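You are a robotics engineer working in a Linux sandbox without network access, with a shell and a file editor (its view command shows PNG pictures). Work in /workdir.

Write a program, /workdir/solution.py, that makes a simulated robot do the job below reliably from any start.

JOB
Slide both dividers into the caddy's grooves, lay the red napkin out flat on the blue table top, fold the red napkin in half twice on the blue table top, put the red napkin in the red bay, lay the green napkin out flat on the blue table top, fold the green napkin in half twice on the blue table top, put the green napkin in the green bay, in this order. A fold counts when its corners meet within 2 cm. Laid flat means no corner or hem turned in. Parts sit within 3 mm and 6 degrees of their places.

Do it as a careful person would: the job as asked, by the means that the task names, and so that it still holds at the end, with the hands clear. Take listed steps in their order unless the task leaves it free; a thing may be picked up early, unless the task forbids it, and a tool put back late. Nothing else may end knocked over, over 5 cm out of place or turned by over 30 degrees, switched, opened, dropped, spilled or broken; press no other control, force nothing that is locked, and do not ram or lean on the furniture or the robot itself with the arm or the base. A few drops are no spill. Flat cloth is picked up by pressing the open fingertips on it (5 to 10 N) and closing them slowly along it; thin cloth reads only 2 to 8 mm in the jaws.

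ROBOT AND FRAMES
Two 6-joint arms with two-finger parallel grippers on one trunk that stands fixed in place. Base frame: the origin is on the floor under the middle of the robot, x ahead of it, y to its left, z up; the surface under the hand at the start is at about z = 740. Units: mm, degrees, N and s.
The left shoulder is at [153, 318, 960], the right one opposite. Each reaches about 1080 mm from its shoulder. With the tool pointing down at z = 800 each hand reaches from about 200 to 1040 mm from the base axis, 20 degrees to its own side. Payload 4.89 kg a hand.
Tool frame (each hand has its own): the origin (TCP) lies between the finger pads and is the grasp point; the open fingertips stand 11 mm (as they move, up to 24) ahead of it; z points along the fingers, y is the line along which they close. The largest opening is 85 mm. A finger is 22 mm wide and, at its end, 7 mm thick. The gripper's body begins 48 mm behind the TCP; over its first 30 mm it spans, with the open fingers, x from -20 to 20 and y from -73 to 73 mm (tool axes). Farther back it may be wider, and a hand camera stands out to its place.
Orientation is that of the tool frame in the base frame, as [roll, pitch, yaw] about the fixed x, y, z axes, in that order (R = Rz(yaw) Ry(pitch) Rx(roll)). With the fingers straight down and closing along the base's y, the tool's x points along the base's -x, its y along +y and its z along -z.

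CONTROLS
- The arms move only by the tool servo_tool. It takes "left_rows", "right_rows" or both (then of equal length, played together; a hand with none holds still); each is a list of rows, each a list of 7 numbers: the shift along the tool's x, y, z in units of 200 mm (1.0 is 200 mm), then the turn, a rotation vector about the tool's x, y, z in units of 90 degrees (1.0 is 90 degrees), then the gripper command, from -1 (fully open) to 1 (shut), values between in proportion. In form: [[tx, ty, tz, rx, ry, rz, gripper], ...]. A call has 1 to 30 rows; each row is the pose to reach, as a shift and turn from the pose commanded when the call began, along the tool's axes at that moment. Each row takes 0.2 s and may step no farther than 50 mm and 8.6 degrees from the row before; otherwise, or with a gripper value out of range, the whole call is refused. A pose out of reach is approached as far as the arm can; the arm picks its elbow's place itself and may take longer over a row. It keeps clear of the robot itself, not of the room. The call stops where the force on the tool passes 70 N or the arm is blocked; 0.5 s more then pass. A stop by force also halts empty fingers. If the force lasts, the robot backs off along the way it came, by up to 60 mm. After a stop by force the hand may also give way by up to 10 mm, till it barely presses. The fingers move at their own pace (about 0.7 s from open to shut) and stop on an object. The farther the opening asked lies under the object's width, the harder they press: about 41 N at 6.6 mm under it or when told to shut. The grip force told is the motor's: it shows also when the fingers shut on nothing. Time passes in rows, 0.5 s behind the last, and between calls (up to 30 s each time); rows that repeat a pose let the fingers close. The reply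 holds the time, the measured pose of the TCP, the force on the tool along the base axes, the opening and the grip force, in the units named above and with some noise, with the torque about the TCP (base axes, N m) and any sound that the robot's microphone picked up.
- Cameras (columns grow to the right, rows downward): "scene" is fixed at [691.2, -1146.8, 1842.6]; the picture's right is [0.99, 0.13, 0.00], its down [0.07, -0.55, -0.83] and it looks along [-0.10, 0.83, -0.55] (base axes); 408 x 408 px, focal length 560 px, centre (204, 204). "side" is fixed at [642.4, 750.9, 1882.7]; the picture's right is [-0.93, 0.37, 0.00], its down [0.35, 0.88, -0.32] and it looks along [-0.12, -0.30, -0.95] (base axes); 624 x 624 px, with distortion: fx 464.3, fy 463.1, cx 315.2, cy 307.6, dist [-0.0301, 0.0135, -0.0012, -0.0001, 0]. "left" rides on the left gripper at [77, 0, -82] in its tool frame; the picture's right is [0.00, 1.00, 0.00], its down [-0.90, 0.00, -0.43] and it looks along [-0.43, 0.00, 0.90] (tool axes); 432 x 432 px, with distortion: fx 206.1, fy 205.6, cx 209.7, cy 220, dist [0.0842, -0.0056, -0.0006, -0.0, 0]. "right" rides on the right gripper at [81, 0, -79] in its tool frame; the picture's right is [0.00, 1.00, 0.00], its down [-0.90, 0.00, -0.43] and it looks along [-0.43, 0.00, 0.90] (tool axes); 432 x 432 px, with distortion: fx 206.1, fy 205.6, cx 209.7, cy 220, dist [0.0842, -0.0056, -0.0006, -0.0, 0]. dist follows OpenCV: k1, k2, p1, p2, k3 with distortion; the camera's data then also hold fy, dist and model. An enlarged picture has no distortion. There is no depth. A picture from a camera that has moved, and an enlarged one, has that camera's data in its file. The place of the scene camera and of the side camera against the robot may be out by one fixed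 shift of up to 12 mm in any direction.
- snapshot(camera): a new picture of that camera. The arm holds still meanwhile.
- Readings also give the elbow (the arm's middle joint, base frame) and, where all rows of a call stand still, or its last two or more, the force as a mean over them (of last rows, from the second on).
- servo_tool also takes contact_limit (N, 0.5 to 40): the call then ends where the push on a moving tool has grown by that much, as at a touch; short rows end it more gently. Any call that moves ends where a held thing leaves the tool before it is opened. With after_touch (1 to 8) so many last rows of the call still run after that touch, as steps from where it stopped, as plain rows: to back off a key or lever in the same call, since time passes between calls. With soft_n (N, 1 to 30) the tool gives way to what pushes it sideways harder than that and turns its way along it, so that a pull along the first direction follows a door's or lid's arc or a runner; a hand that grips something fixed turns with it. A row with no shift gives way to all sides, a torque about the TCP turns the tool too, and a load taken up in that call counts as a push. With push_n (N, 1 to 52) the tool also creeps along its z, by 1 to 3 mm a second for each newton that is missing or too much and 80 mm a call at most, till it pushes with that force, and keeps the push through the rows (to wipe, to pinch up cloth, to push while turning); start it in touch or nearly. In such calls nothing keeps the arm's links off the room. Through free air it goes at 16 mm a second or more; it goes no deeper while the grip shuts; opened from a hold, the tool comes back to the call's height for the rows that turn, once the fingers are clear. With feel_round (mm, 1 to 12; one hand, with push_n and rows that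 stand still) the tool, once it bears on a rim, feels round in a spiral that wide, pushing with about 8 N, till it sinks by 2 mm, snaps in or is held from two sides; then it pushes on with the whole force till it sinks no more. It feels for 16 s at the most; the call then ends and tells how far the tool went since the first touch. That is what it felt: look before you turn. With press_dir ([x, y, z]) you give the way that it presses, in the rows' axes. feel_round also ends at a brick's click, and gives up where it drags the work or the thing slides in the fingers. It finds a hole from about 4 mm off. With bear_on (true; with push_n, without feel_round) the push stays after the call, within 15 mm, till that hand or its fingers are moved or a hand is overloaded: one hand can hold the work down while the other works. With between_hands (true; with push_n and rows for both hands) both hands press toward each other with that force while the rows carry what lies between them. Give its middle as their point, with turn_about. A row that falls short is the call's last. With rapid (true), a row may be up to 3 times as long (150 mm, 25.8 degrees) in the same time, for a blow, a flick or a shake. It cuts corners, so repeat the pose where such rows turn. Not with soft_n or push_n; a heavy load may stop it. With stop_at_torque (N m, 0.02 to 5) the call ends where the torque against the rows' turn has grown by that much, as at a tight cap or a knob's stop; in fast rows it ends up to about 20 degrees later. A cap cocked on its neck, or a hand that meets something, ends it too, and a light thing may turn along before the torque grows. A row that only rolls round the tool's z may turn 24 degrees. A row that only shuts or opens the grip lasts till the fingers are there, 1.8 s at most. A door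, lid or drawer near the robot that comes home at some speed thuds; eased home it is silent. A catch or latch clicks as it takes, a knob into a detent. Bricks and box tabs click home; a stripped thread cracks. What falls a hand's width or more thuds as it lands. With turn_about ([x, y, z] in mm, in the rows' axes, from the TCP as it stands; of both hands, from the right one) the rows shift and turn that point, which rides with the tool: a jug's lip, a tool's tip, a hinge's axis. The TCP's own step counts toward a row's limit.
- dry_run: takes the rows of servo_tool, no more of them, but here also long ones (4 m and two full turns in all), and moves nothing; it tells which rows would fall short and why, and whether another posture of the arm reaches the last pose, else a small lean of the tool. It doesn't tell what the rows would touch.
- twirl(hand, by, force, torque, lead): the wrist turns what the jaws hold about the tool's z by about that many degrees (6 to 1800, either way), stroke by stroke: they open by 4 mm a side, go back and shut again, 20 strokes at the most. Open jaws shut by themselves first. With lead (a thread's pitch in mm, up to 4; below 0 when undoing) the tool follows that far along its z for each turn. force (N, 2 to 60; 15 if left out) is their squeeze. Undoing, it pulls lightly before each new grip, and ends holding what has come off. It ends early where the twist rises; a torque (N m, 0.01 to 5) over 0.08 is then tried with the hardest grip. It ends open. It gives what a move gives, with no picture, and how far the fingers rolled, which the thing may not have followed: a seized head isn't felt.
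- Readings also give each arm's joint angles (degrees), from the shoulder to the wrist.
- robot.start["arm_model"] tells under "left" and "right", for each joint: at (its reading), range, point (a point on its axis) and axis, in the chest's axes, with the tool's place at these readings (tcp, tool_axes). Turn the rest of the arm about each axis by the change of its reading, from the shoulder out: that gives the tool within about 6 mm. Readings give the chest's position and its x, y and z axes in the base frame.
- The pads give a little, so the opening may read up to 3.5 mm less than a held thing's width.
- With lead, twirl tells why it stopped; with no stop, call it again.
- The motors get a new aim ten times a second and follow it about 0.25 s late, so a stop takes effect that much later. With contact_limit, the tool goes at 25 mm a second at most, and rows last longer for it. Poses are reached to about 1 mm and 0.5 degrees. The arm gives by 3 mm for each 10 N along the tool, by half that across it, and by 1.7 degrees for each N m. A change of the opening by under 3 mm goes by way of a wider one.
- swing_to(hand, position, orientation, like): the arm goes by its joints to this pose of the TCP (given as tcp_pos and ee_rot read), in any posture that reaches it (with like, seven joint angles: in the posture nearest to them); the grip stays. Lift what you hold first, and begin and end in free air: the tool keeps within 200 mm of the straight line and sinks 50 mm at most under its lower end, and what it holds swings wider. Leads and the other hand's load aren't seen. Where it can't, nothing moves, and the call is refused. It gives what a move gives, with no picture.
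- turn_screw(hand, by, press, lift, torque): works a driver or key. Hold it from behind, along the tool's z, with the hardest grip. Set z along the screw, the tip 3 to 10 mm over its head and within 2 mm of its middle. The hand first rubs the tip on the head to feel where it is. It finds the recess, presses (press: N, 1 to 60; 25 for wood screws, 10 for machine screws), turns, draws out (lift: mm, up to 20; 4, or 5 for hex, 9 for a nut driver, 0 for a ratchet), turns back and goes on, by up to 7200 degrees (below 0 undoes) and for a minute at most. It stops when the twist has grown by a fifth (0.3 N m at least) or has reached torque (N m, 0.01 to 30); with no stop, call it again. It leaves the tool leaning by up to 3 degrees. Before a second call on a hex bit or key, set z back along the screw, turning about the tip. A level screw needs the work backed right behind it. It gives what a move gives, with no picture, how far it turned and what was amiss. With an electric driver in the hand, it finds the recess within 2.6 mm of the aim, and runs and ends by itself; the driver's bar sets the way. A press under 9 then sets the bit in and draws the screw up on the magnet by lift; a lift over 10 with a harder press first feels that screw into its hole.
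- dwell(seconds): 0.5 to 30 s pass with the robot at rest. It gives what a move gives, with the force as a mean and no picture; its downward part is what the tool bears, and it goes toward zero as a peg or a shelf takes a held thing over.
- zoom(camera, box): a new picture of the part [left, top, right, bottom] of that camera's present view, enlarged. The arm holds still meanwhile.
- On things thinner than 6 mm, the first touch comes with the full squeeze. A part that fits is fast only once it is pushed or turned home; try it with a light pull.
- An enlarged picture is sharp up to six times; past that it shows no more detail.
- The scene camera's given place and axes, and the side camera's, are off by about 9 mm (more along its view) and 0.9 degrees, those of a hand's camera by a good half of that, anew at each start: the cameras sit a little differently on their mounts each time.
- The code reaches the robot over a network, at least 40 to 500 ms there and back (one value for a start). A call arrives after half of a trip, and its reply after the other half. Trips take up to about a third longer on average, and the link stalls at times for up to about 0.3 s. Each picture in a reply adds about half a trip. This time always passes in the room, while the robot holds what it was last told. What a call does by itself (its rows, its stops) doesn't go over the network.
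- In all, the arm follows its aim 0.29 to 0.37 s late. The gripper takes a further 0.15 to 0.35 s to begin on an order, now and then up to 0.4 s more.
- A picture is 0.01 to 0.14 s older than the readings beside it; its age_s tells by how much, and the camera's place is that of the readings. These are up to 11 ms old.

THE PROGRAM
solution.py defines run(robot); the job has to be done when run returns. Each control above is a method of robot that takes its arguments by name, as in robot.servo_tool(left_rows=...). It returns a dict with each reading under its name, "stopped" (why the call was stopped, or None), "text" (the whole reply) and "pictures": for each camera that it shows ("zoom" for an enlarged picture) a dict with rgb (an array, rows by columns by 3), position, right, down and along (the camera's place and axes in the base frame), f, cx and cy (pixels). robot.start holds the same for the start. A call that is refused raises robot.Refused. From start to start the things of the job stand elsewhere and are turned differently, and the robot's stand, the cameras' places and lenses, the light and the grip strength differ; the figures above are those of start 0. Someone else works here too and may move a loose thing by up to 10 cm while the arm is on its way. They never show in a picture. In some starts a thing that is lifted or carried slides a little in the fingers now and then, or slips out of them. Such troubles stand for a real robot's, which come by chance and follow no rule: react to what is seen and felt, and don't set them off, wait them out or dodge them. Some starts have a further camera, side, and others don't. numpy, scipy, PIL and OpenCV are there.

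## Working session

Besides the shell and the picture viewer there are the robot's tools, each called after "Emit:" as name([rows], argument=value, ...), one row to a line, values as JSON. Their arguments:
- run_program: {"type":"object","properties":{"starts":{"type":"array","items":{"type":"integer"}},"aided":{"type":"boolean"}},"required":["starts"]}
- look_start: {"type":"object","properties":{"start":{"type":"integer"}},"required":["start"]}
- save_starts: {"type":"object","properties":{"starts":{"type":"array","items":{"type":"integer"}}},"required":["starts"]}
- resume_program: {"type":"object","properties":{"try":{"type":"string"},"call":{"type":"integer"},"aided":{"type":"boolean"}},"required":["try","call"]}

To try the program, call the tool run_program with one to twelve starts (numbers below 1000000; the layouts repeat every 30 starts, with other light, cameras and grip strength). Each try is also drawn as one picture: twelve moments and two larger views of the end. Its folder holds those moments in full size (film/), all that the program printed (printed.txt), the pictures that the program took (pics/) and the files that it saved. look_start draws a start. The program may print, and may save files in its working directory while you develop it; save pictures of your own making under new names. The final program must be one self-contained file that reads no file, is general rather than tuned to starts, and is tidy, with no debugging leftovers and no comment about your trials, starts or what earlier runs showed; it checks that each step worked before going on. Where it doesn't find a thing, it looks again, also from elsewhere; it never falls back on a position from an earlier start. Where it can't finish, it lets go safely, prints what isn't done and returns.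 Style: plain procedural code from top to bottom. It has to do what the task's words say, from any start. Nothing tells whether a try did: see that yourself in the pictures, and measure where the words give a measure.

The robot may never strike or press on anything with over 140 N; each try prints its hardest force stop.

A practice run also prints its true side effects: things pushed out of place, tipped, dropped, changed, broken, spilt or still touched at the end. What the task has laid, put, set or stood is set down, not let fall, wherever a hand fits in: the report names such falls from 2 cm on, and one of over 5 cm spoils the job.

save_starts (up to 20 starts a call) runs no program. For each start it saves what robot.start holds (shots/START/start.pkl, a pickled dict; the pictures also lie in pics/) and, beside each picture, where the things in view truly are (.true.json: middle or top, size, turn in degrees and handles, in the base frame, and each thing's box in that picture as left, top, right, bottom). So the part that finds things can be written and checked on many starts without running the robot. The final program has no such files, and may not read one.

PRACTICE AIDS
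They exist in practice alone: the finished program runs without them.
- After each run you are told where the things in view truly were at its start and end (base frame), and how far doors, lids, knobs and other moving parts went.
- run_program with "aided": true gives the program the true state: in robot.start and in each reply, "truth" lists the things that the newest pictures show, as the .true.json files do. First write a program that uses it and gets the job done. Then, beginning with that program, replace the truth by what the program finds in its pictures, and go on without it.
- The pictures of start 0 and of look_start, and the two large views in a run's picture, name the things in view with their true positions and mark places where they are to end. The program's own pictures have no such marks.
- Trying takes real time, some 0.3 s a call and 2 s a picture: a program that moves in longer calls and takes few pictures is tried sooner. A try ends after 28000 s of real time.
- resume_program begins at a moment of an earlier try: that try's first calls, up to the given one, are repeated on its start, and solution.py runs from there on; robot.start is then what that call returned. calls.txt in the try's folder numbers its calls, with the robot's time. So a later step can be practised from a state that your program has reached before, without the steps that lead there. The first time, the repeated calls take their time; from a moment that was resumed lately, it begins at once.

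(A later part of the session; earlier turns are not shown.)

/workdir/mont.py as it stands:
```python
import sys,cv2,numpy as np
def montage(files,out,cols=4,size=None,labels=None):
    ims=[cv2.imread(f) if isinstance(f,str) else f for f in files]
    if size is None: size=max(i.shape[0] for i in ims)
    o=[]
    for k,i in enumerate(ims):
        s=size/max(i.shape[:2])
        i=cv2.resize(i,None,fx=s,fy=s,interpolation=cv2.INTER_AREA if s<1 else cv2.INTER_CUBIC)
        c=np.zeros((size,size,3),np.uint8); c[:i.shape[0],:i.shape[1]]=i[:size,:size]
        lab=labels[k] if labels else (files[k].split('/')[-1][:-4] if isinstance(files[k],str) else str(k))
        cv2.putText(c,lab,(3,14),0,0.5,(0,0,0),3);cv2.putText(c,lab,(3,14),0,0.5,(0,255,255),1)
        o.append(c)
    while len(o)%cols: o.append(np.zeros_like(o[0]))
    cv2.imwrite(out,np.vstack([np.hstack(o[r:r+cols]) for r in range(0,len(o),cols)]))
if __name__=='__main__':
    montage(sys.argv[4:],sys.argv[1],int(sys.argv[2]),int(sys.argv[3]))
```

View /workdir/v/a.png

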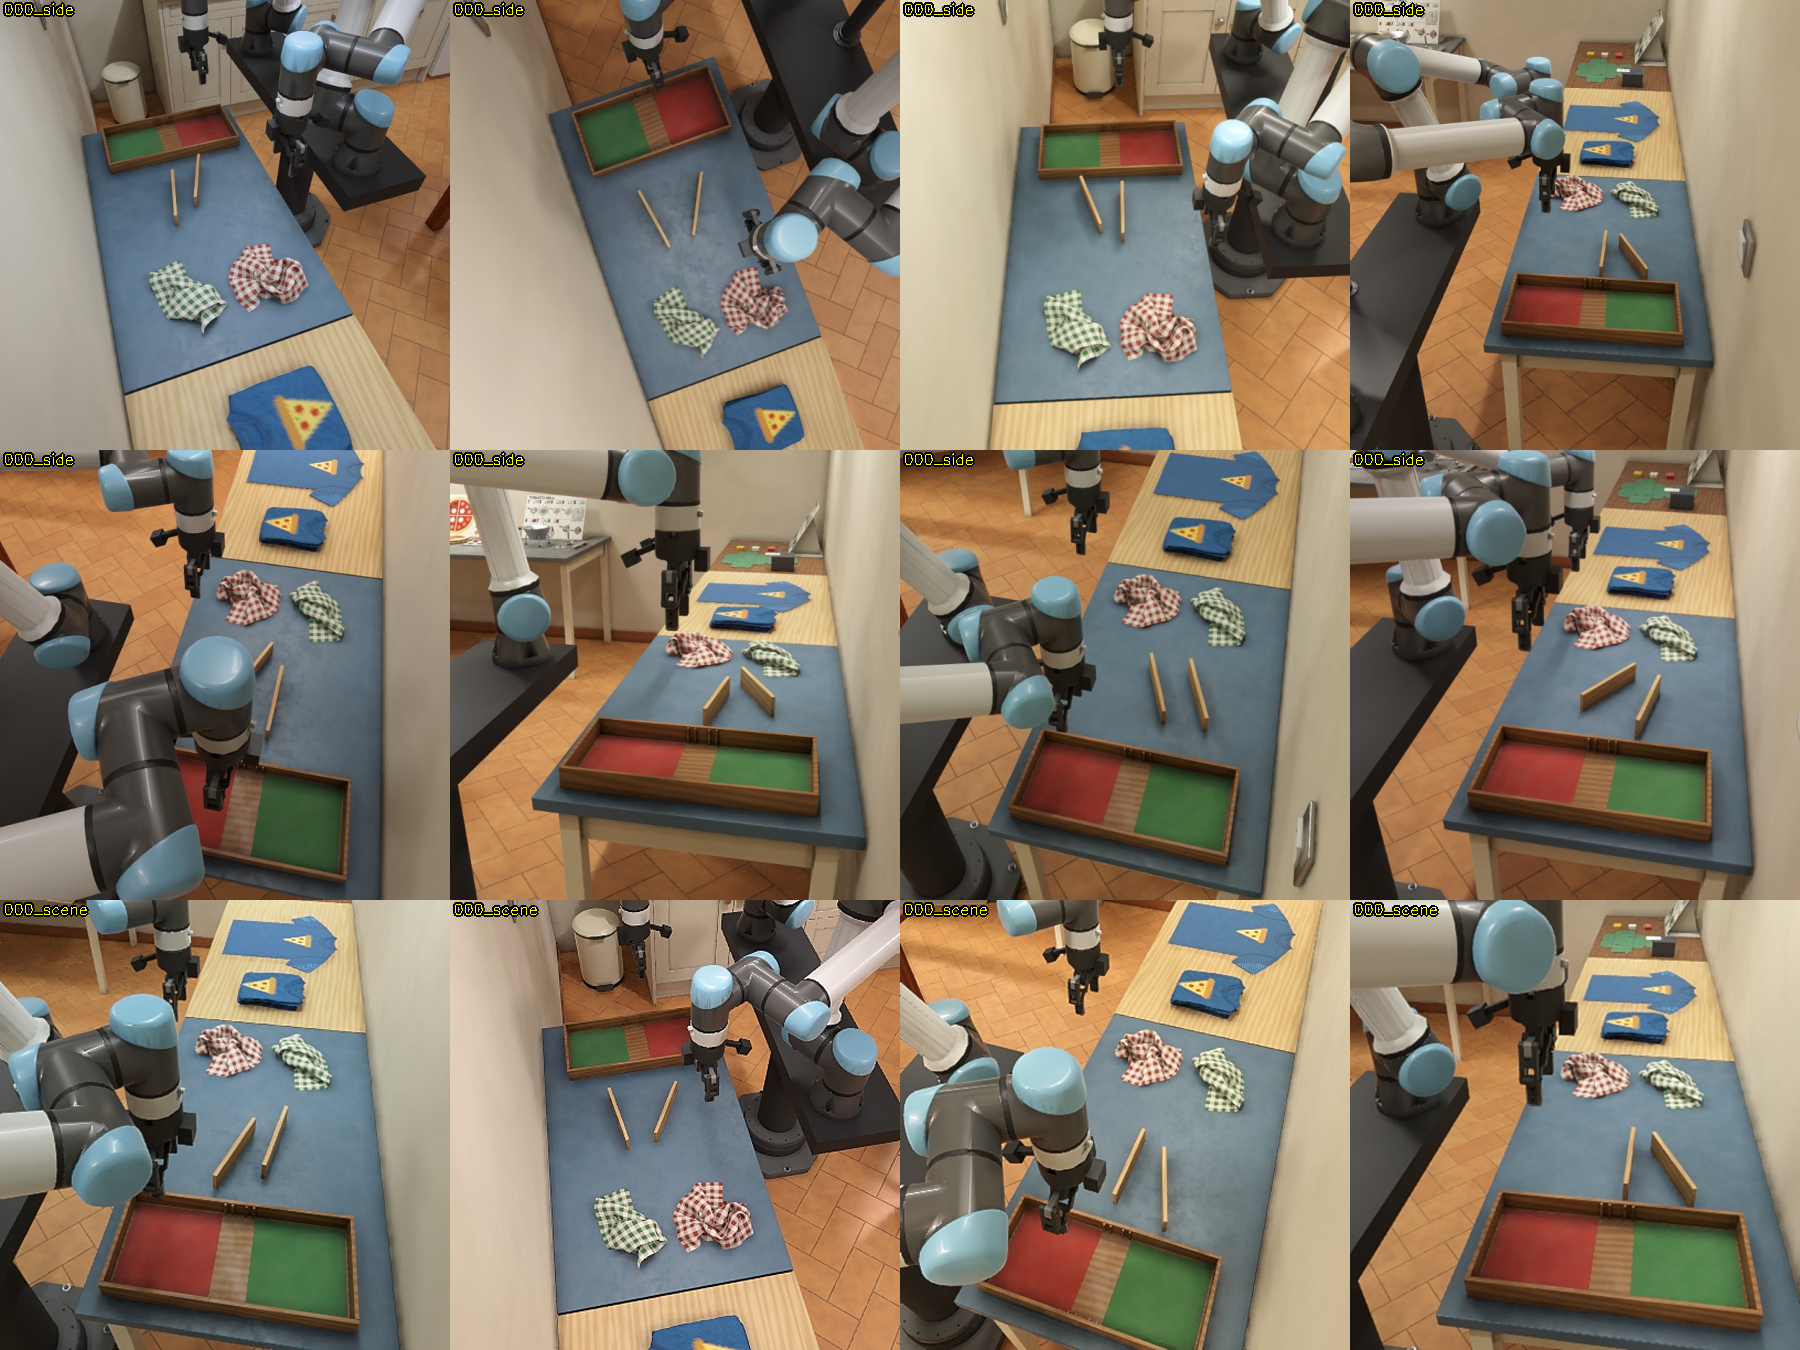

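View /workdir/v/b.png

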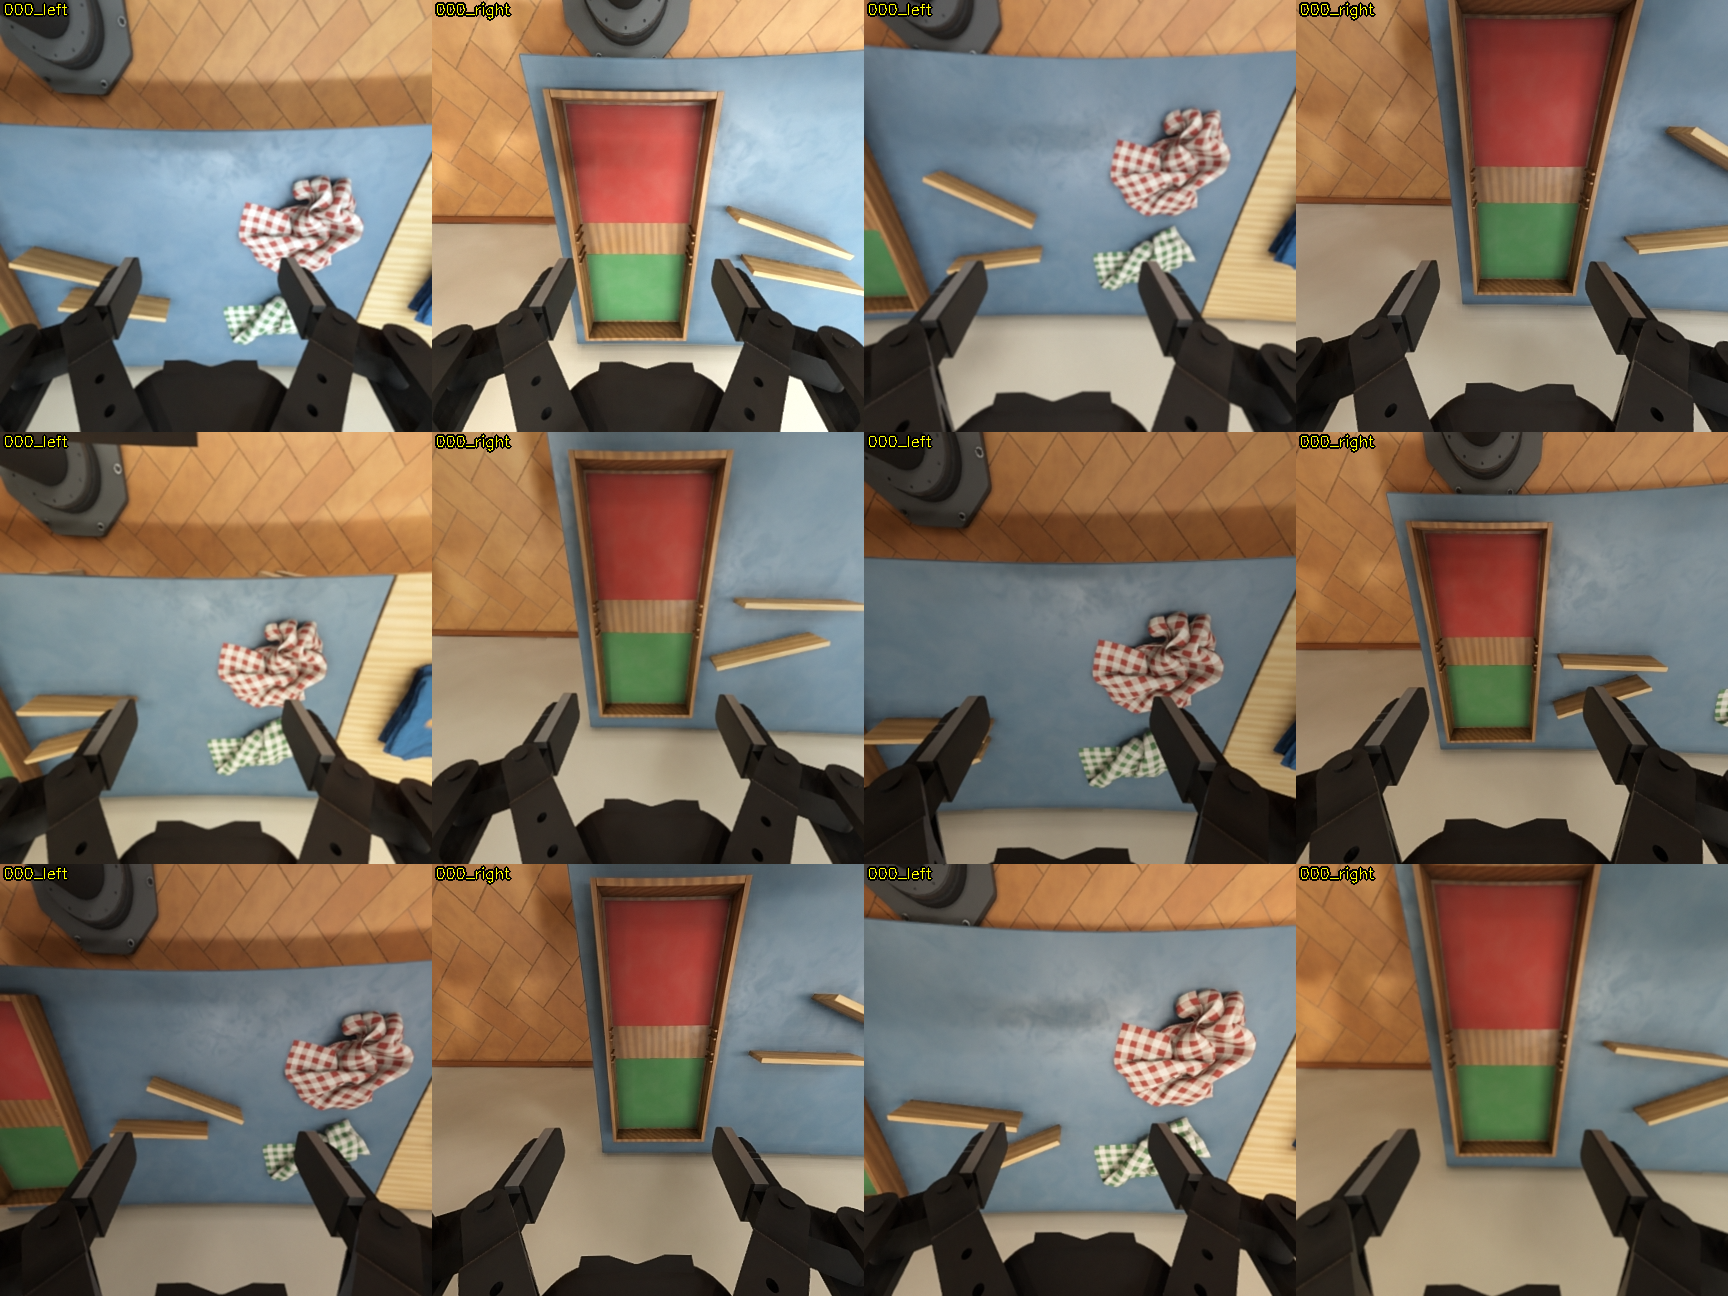

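```bash
cd /workdir; cat > solution.py <<'E'
import numpy as np, time
from scipy.spatial.transform import Rotation as Rot

def pose(r, h):
    return np.array(r[h+'_tcp_pos'], float), Rot.from_euler('xyz', r[h+'_ee_rot'], degrees=True).as_matrix()
def down(yaw):
    return Rot.from_euler('z', yaw, degrees=True).as_matrix() @ np.diag([-1., 1, -1])
def rows(p0, R0, p1, R1, g):
    d = R0.T @ (np.array(p1) - p0); rv = Rot.from_matrix(R0.T @ R1).as_rotvec(degrees=True)
    n = int(max(1, np.ceil(np.linalg.norm(d)/48), np.ceil(np.linalg.norm(rv)/8.4)))
    return [list(d*k/n/200) + list(rv*k/n/90) + [g] for k in range(1, n+1)]
def run(robot):
    r = robot.start
    print(dir(robot))
    def go(h, p, R, g=-1):
        nonlocal r
        t = time.time()
        p0, R0 = pose(r, h)
        r = robot.servo_tool(**{h+'_rows': rows(p0, R0, p, R, g)})
        print('move', h, p, 'took', time.time()-t, list(r['pictures']), r['text'])
    p0, R0 = pose(r, 'right')
    for tgt in [(450,200,760),(450,500,760),(600,300,760),(600,500,760),(750,200,760),(750,400,760),(800,200,760),(800,300,760),(400,600,760),(600,400,1050),(500,300,1100)]:
        d = R0.T @ (np.array(tgt)-p0)
        q = robot.dry_run(right_rows=[list(d/200)+[0,0,0,-1]])
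        print(tgt, q['text'])
    print(q.keys())
    go('left', (480, 690, 930), down(0))
    t = time.time(); q = robot.snapshot(camera='left'); print('snap', time.time()-t, q['text'])
    t = time.time(); q = robot.zoom(camera='left', box=[120,60,300,240]); print('zoom', time.time()-t, q['text'], {k:(v if k!='rgb' else v.shape) for k,v in q['pictures']['zoom'].items()})
    go('left', (690, 690, 930), down(0))
    q = robot.zoom(camera='left', box=[120,60,300,240])
    go('right', (600, 45, 860), down(0))
    q = robot.snapshot(camera='right')
    q = robot.zoom(camera='right', box=[40,100,160,220])
    go('right', (589, 80, 840), down(90))
    q = robot.snapshot(camera='right')
    q = robot.zoom(camera='right', box=[140,150,280,290])
    q = robot.zoom(camera='side', box=[230,350,430,510])
    print({k:(v if k!='rgb' else v.shape) for k,v in q['pictures']['zoom'].items()})
    print(q.get('truth'))
E
```

```text
(no output)
```

Emit:
run_program(starts=[0], aided=true)

```text
start 0: the program ran to its end; ended at 10 s after 23 calls; force stops 0; side effects: none; picture: runs/003_start0/film.png
truly, at the start (base frame, mm): divider middle [576.0, 360.0, 766.0], turned -58.0 degrees; divider middle [692.0, 323.0, 766.0], turned -92.0 degrees; red napkin middle [475.0, 701.0, 759.0], its own corners [[462.0, 781.0, 741.0], [390.0, 681.0, 764.0], [434.0, 593.0, 741.0], [567.0, 773.0, 741.0]], 31% lying open; blue table top top [608.0, 380.0, 740.0], turned -90.0 degrees; red bay top [463.0, 45.0, 746.0], turned -90.0 degrees; green napkin middle [695.0, 690.0, 757.0], its own corners [[692.0, 796.0, 759.0], [682.0, 703.0, 741.0], [690.0, 562.0, 741.0], [730.0, 737.0, 741.0]], 25% lying open; green bay top [715.0, 45.0, 746.0], turned -90.0 degrees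; table caddy middle [589.0, 45.0, 762.0], turned -90.0 degrees
truly, at the end (base frame, mm): divider middle [576.0, 360.0, 766.0], turned -58.0 degrees; divider middle [692.0, 323.0, 766.0], turned -92.0 degrees; red napkin middle [475.0, 701.0, 759.0], its own corners [[462.0, 781.0, 741.0], [390.0, 681.0, 764.0], [434.0, 593.0, 741.0], [567.0, 773.0, 741.0]], 31% lying open; blue table top top [608.0, 380.0, 740.0], turned -90.0 degrees; red bay top [463.0, 45.0, 746.0], turned -90.0 degrees; green napkin middle [695.0, 690.0, 757.0], its own corners [[692.0, 796.0, 759.0], [682.0, 703.0, 741.0], [690.0, 562.0, 741.0], [730.0, 737.0, 741.0]], 25% lying open; green bay top [715.0, 45.0, 746.0], turned -90.0 degrees; table caddy middle [589.0, 45.0, 762.0], turned -90.0 degrees; folded blue t-shirt middle [599.0, 1036.0, 771.0], turned -89.0 degrees; folded blue t-shirt middle [591.0, 1039.0, 750.0], turned -91.0 degrees
ft_torque: [0.04, 0.0, -0.01]
left_gripper_width: 85.3
left_grip_force: 0.1
left_joint angles: [-34.6, 30.0, 0.0, 83.5, 113.5, 90.0, -34.7]
left_elbow: [237.7, 534.7, 1331.1]
right_tcp_pos: [589.7, 80.4, 841.1]
right_ee_rot: [-179.8, 0.0, -89.7]
right_force: [0.3, 0.1, 0.4]
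right_ft_torque: [0.01, -0.05, 0.02]
right_gripper_width: 85.2
right_grip_force: 0.1
right_joint angles: [32.8, 40.8, 0.0, 79.6, 120.6, 90.1, -57.4]
right_elbow: [288.5, -264.4, 1281.8]
right joints allow a turn about the tool's z of: [230.0, -110.0]
chest position: [-0.1, 0.1, 960.1]
chest axes: [[1.0, 0.0, 0.0001], [0.0, 1.0, 0.0], [-0.0001, 0.0, 1.0]]
{'position': array([ 642.4,  750.9, 1882.7]), 'right': array([-0.9281,  0.3723,  0.    ]), 'down': array([ 0.3529,  0.8797, -0.3187]), 'along': array([-0.1187, -0.2958, -0.9479]), 'f': 1437.8, 'cx': 265.5, 'cy': -71.0, 'age_s': 0.081, 'rgb': (624, 624, 3)}
[{'name': 'divider', 'centre': [576.0, 360.0, 766.0], 'size': [198.0, 10.0, 52.0], 'yaw': -58.0, 'tilt': 0, 'foot_top_z': [740.0, 792.0]}, {'name': 'divider', 'centre': [692.0, 323.0, 766.0], 'size': [198.0, 10.0, 52.0], 'yaw': -92.0, 'tilt': 0, 'foot_top_z': [740.0, 792.0]}, {'name': 'red napkin', 'centre': [475.0, 701.0, 759.0], 'corners': [[434.0, 593.0, 741.0], [565.0, 634.0, 745.0], [567.0, 773.0, 741.0], [393.0, 755.0, 746.0]], 'top_z': 801.0, 'own_corners': [[462.0, 781.0, 741.0], [390.0, 681.0, 764.0], [434.0, 593.0, 741.0], [567.0, 773.0, 741.0]], 'lies_open': 0.31}, {'name': 'blue table top', 'top': [608.0, 380.0, 740.0], 'size': [944.0, 558.0], 'yaw': -90.0}, {'name': 'red bay', 'top': [463.0, 45.0, 746.0], 'size': [196.0, 192.0], 'yaw': -90.0}, {'name': 'green napkin', 'centre': [695.0, 690.0, 757.0], 'corners': [[690.0, 562.0, 741.0], [776.0, 582.0, 744.0], [692.0, 796.0, 759.0], [611.0, 734.0, 741.0]], 'top_z': 789.0, 'own_corners': [[692.0, 796.0, 759.0], [682.0, 703.0, 741.0], [690.0, 562.0, 741.0], [730.0, 737.0, 741.0]], 'lies_open': 0.25}, {'name': 'green bay', 'top': [715.0, 45.0, 746.0], 'size': [196.0, 192.0], 'yaw': -90.0}, {'name': 'table caddy',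 'centre': [589.0, 45.0, 762.0], 'size': [216.0, 460.0, 45.0], 'yaw': -90.0, 'tilt': 0, 'foot_top_z': [740.0, 785.0]}, {'name': 'folded blue t-shirt', 'centre': [599.0, 1036.0, 771.0], 'size': [189.0, 229.0, 21.0], 'yaw': -89.0, 'tilt': 0, 'foot_top_z': [758.0, 783.0]}, {'name': 'folded blue t-shirt', 'centre': [591.0, 1039.0, 750.0], 'size': [189.0, 229.0, 21.0], 'yaw': -91.0, 'tilt': 0, 'foot_top_z': [738.0, 762.0]}]
```

```bash
cd /workdir; ls -R runs/003_start0; cat runs/003_start0/calls.txt; grep -v -E "^(left|right|chest)_?" runs/003_start0/printed.txt | cut -c1-600 | head -90
```

```text
runs/003_start0:
calls.txt
film
film.png
pics
printed.txt
solution.py

runs/003_start0/film:
00_0s.png
01_0s.png
02_0s.png
03_5s.png
04_5s.png
05_5s.png
06_5s.png
07_5s.png
08_5s.png
09_10s.png
10_10s.png
11_10s.png

runs/003_start0/pics:
000_left.json
000_left.png
000_right.json
000_right.png
000_scene.json
000_scene.png
000_side.json
000_side.png
013_left.json
013_left.png
014_zoom.json
014_zoom.png
017_zoom.json
017_zoom.png
019_right.json
019_right.png
020_zoom.json
020_zoom.png
022_right.json
022_right.png
023_zoom.json
023_zoom.png
024_zoom.json
024_zoom.png
1 0.1 s dry_run
2 0.1 s dry_run
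3 0.2 s dry_run
4 0.3 s dry_run
5 0.3 s dry_run
6 0.4 s dry_run
7 0.5 s dry_run
8 0.5 s dry_run
9 0.6 s dry_run
10 0.7 s dry_run
11 0.8 s dry_run
12 2.4 s servo_tool
13 2.5 s snapshot
14 2.6 s zoom
15 5.2 s servo_tool
16 5.3 s zoom
17 6.8 s servo_tool
18 6.9 s snapshot
19 7.0 s zoom
20 9.9 s servo_tool
21 10.0 s snapshot
22 10.1 s zoom
23 10.2 s zoom
['Refused', '__class__', '__delattr__', '__dict__', '__dir__', '__doc__', '__eq__', '__firstlineno__', '__format__', '__ge__', '__getattr__', '__getattribute__', '__getstate__', '__gt__', '__hash__', '__init__', '__init_subclass__', '__le__', '__lt__', '__module__', '__ne__', '__new__', '__reduce__', '__reduce_ex__', '__repr__', '__setattr__', '__sizeof__', '__static_attributes__', '__str__', '__subclasshook__', '__weakref__', '_answer', '_n', 'start']
(450, 200, 760) every row is in reach
(450, 500, 760) right hand would fall short: row 1 (row 1: joint 3 at its end (1 is at the shoulder); short by 96.0 mm and 0.0 degrees; no clear posture reaches the last pose from here)
(600, 300, 760) every row is in reach
(600, 500, 760) right hand would fall short: row 1 (row 1: joint 3 at its end (1 is at the shoulder); short by 172.0 mm and 0.0 degrees; no clear posture reaches the last pose from here)
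(750, 200, 760) every row is in reach
(750, 400, 760) right hand would fall short: row 1 (row 1: joint 3 at its end (1 is at the shoulder); short by 172.0 mm and 0.0 degrees; no clear posture reaches the last pose from here)
(800, 200, 760) right hand would fall short: row 1 (row 1: joint 3 at its end (1 is at the shoulder); short by 49.0 mm and 0.0 degrees; no clear posture reaches the last pose from here; it does with the tool turned by [21.0, -21.0, 0.0] degrees about the base axes)
(800, 300, 760) right hand would fall short: row 1 (row 1: joint 3 at its end (1 is at the shoulder); short by 130.0 mm and 0.0 degrees; no clear posture reaches the last pose from here)
(400, 600, 760) right hand would fall short: row 1 (row 1: joint 3 at its end (1 is at the shoulder); short by 192.0 mm and 0.0 degrees; no clear posture reaches the last pose from here)
(600, 400, 1050) right hand would fall short: row 1 (row 1: joint 3 at its end (1 is at the shoulder); short by 122.0 mm and 0.0 degrees; no clear posture reaches the last pose from here)
(500, 300, 1100) right hand would fall short: row 1 (row 1: joint 3 at its end (1 is at the shoulder); short by 10.0 mm and 0.0 degrees; no clear posture reaches the last pose from here; it does with the tool turned by [11.0, -11.0, 0.0] degrees about the base axes)
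dict_keys(['stopped', 'text', 'right hand would fall short', 'truth', 'pictures'])
move left (480, 690, 930) took 2.4616100788116455 [] clock: 2.4
snap 1.4982688426971436 taken
zoom 0.7708055973052979 2.44 times; it has an f, cx and cy of its own {'position': array([ 403.4,  689.5, 1012.3]), 'right': array([-4.e-04,  1.e+00, -0.e+00]), 'down': array([9.027e-01, 4.000e-04, 4.304e-01]), 'along': array([ 4.304e-01,  2.000e-04, -9.027e-01]), 'f': 502.6, 'cx': 215.2, 'cy': 378.4, 'age_s': 0.084, 'rgb': (432, 432, 3)}
move left (690, 690, 930) took 2.8133769035339355 [] clock: 5.2
move right (600, 45, 860) took 1.6539528369903564 [] clock: 6.8
move right (589, 80, 840) took 5.475315093994141 [] clock: 9.9
{'position': array([ 642.4,  750.9, 1882.7]), 'right': array([-0.9281,  0.3723,  0.    ]), 'down': array([ 0.3529,  0.8797, -0.3187]), 'along': array([-0.1187, -0.2958, -0.9479]), 'f': 1437.8, 'cx': 265.5, 'cy': -71.0, 'age_s': 0.081, 'rgb': (624, 624, 3)}
[{'name': 'divider', 'centre': [576.0, 360.0, 766.0], 'size': [198.0, 10.0, 52.0], 'yaw': -58.0, 'tilt': 0, 'foot_top_z': [740.0, 792.0]}, {'name': 'divider', 'centre': [692.0, 323.0, 766.0], 'size': [198.0, 10.0, 52.0], 'yaw': -92.0, 'tilt': 0, 'foot_top_z': [740.0, 792.0]}, {'name': 'red napkin', 'centre': [475.0, 701.0, 759.0], 'corners': [[434.0, 593.0, 741.0], [565.0, 634.0, 745.0], [567.0, 773.0, 741.0], [393.0, 755.0, 746.0]], 'top_z': 801.0, 'own_corners': [[462.0, 781.0, 741.0], [390.0, 681.0, 764.0], [434.0, 593.0, 741.0], [567.0, 773.0, 741.0]], 'lies_open': 0.31}, {'name': 'blue ta
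```

```bash
cd /workdir; python3 mont.py v/a.png 3 600 runs/003_start0/pics/0{13_left,14_zoom,17_zoom,19_right,20_zoom,22_right,23_zoom,24_zoom}.png; sed -n 14,40p runs/003_start0/printed.txt
```

```text
move left (480, 690, 930) took 2.4616100788116455 [] clock: 2.4
left_tcp_pos: [480.0, 689.4, 930.0]
left_ee_rot: [-179.8, -0.1, 179.9]
left_force: [0.0, 0.6, 0.2]
left_ft_torque: [-0.01, -0.01, 0.01]
left_gripper_width: 85.3
left_grip_force: 0.0
left_joint angles: [-48.3, 6.8, 0.0, 115.5, 122.1, 90.0, -48.3]
left_elbow: [100.1, 453.0, 1382.9]
right_tcp_pos: [471.1, 56.0, 993.7]
right_ee_rot: [-180.0, 0.0, 180.0]
right_force: [-0.3, 0.0, 0.0]
right_ft_torque: [0.01, 0.01, 0.0]
right_gripper_width: 85.2
right_grip_force: 0.0
right_joint angles: [36.9, 19.6, 0.0, 88.9, 108.6, 90.0, 36.9]
right_elbow: [168.8, -331.2, 1360.0]
left joints allow a turn about the tool's z of: [120.0, -220.0]
chest position: [-0.0, -0.0, 960.1]
chest axes: [[1.0, 0.0, 0.0], [0.0, 1.0, 0.0001], [0.0, -0.0001, 1.0]]
snap 1.4982688426971436 taken
zoom 0.7708055973052979 2.44 times; it has an f, cx and cy of its own {'position': array([ 403.4,  689.5, 1012.3]), 'right': array([-4.e-04,  1.e+00, -0.e+00]), 'down': array([9.027e-01, 4.000e-04, 4.304e-01]), 'along': array([ 4.304e-01,  2.000e-04, -9.027e-01]), 'f': 502.6, 'cx': 215.2, 'cy': 378.4, 'age_s': 0.084, 'rgb': (432, 432, 3)}
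move left (690, 690, 930) took 2.8133769035339355 [] clock: 5.2
left_tcp_pos: [689.1, 691.5, 929.9]
left_ee_rot: [-180.0, 0.0, 180.0]
left_force: [0.6, -1.0, 0.6]
left_ft_torque: [0.01, 0.01, -0.01]
```

View /workdir/v/a.png

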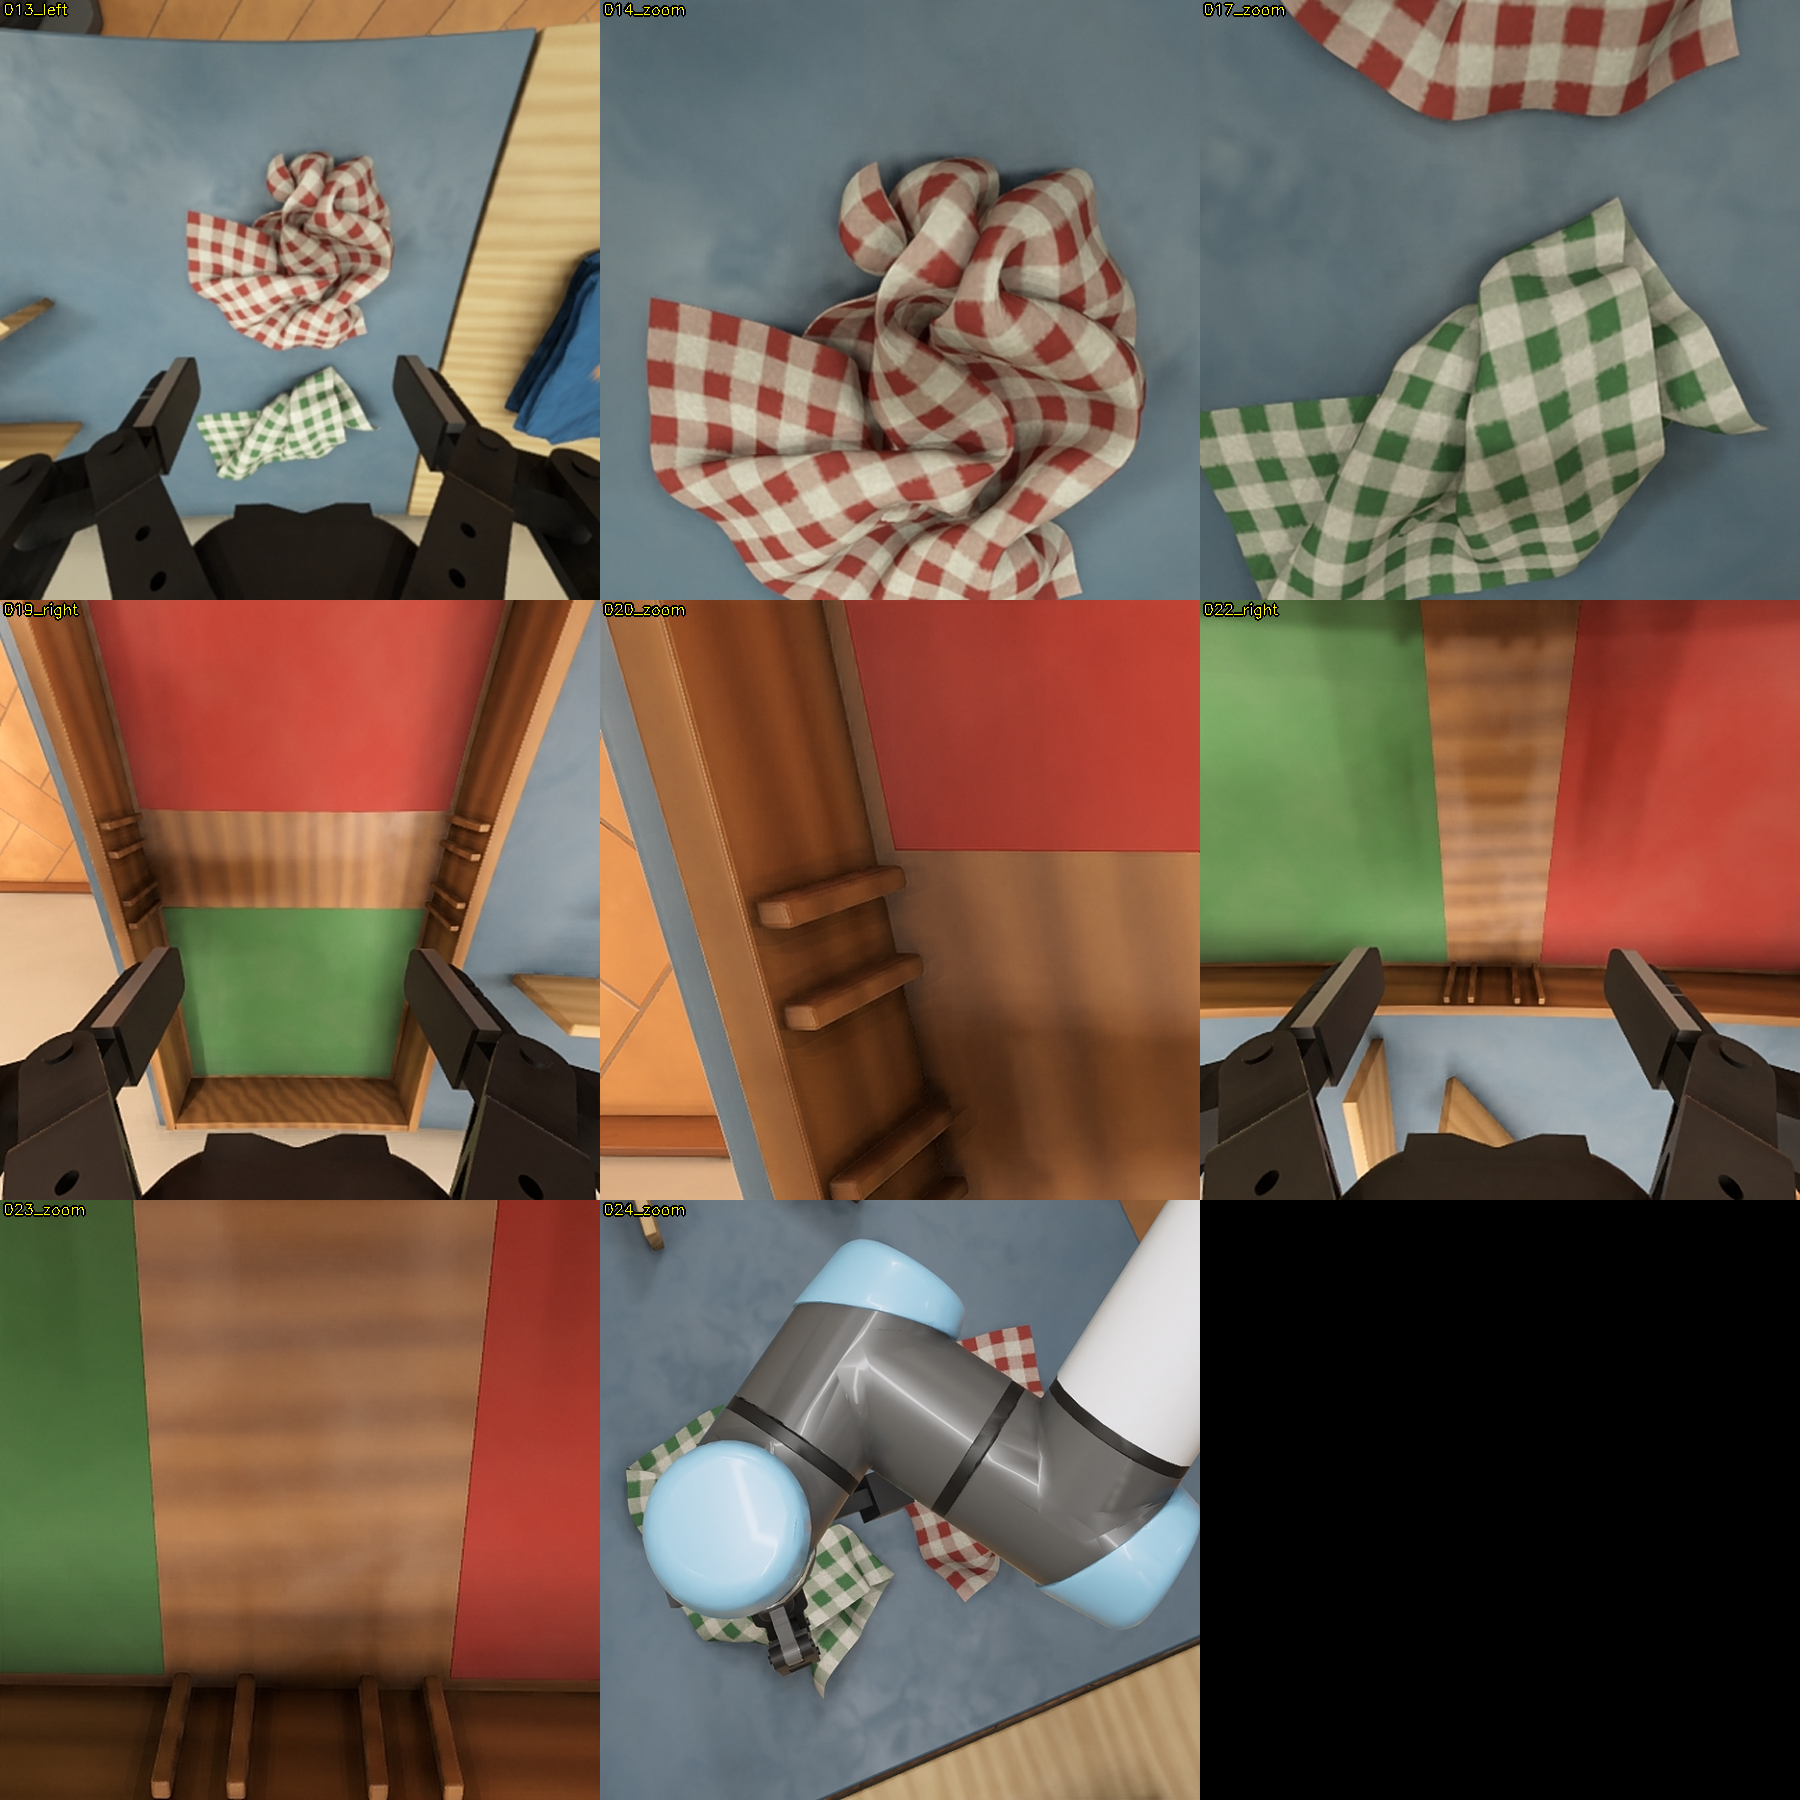

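```bash
cd /workdir; cat > dv.py <<'E'
import json,cv2,numpy as np
def load(f):
    f=f[:-4] if f.endswith('.png') else f
    j=json.load(open(f+'.json')); p={k:(np.array(v,float) if isinstance(v,list) else v) for k,v in j.items()}
    p['rgb']=cv2.imread(f+'.png')[...,::-1].copy(); return p
def proj(p,X):
    d=np.asarray(X,float)-p['position']; z=d@p['along']; x=d@p['right']/z; y=d@p['down']/z
    if 'dist' in p:
        k1,k2,p1,p2,k3=p['dist']; r=x*x+y*y; s=1+k1*r+k2*r*r+k3*r**3
        x,y=x*s+2*p1*x*y+p2*(r+2*x*x),y*s+p1*(r+2*y*y)+2*p2*x*y
    return np.stack([p['f']*x+p['cx'],p.get('fy',p['f'])*y+p['cy']],-1)
def back(p,uv,z):
    uv=np.asarray(uv,float).reshape(-1,1,2)
    K=np.array([[p['f'],0,p['cx']],[0,p.get('fy',p['f']),p['cy']],[0,0,1]])
    n=cv2.undistortPoints(uv,K,p.get('dist',np.zeros(5)))[:,0]
    d=n[:,:1]*p['right']+n[:,1:]*p['down']+p['along']
    return p['position']+d*((z-p['position'][2])/d[:,2:])
def ortho(p,x0,x1,y0,y1,z,res=1):
    X,Y=np.meshgrid(np.arange(x0,x1,res),np.arange(y0,y1,res),indexing='ij')
    uv=proj(p,np.stack([X,Y,np.full(X.shape,z)],-1)).astype(np.float32)
    return cv2.remap(p['rgb'],uv[...,0],uv[...,1],cv2.INTER_LINEAR)
E
python3 - <<'E'
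from dv import *
p=load('runs/003_start0/pics/023_zoom'); s=432/600
print(back(p,np.array([[165,470],[452,470],[135,5],[497,5]])*s,746))
print('rib feet',back(p,np.array([[168,478],[190,478],[235,478],[254,478],[360,478],[380,478],[425,480],[444,480]])*s,746))
print('rib tops',back(p,np.array([[151,585],[170,585],[227,585],[246,585],[369,588],[388,588],[444,590],[463,590]])*s,785))
p=load('runs/003_start0/pics/019_right')
a=ortho(p,500,680,-90,180,746,.33)
p=load('runs/003_start0/pics/020_zoom')
b=ortho(p,540,640,-80,0,785,.18)
p=load('runs/003_start0/pics/014_zoom')
c=ortho(p,410,540,580,690,741,.24)
h=540
cv2.imwrite('v/a.png',np.hstack([a[:h],b[:h],c[:h]])[...,::-1])
E
```

```text
[[622.1537576  128.46097865 746.        ]
 [553.67261622 127.94447293 746.        ]
 [621.34097119  22.19224486 746.        ]
 [553.59964049  21.86320262 746.        ]]
rib feet [[621.5751537  130.79876304 746.        ]
 [616.29248535 130.75860691 746.        ]
 [605.4914186  130.67650276 746.        ]
 [600.93273833 130.64185002 746.        ]
 [575.51936923 130.44867066 746.        ]
 [570.7280553  130.41224956 746.        ]
 [559.91332967 130.91814532 746.        ]
 [555.35973449 130.88346346 746.        ]]
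rib tops [[619.42306561 127.60236071 785.        ]
 [615.64169116 127.57040512 785.        ]
 [604.3031528  127.47458554 785.        ]
 [600.52550053 127.4426614  785.        ]
 [576.0626669  128.01728609 785.        ]
 [572.28476897 127.98526362 785.        ]
 [561.11631784 128.41290388 785.        ]
 [557.33729531 128.38080749 785.        ]]
```

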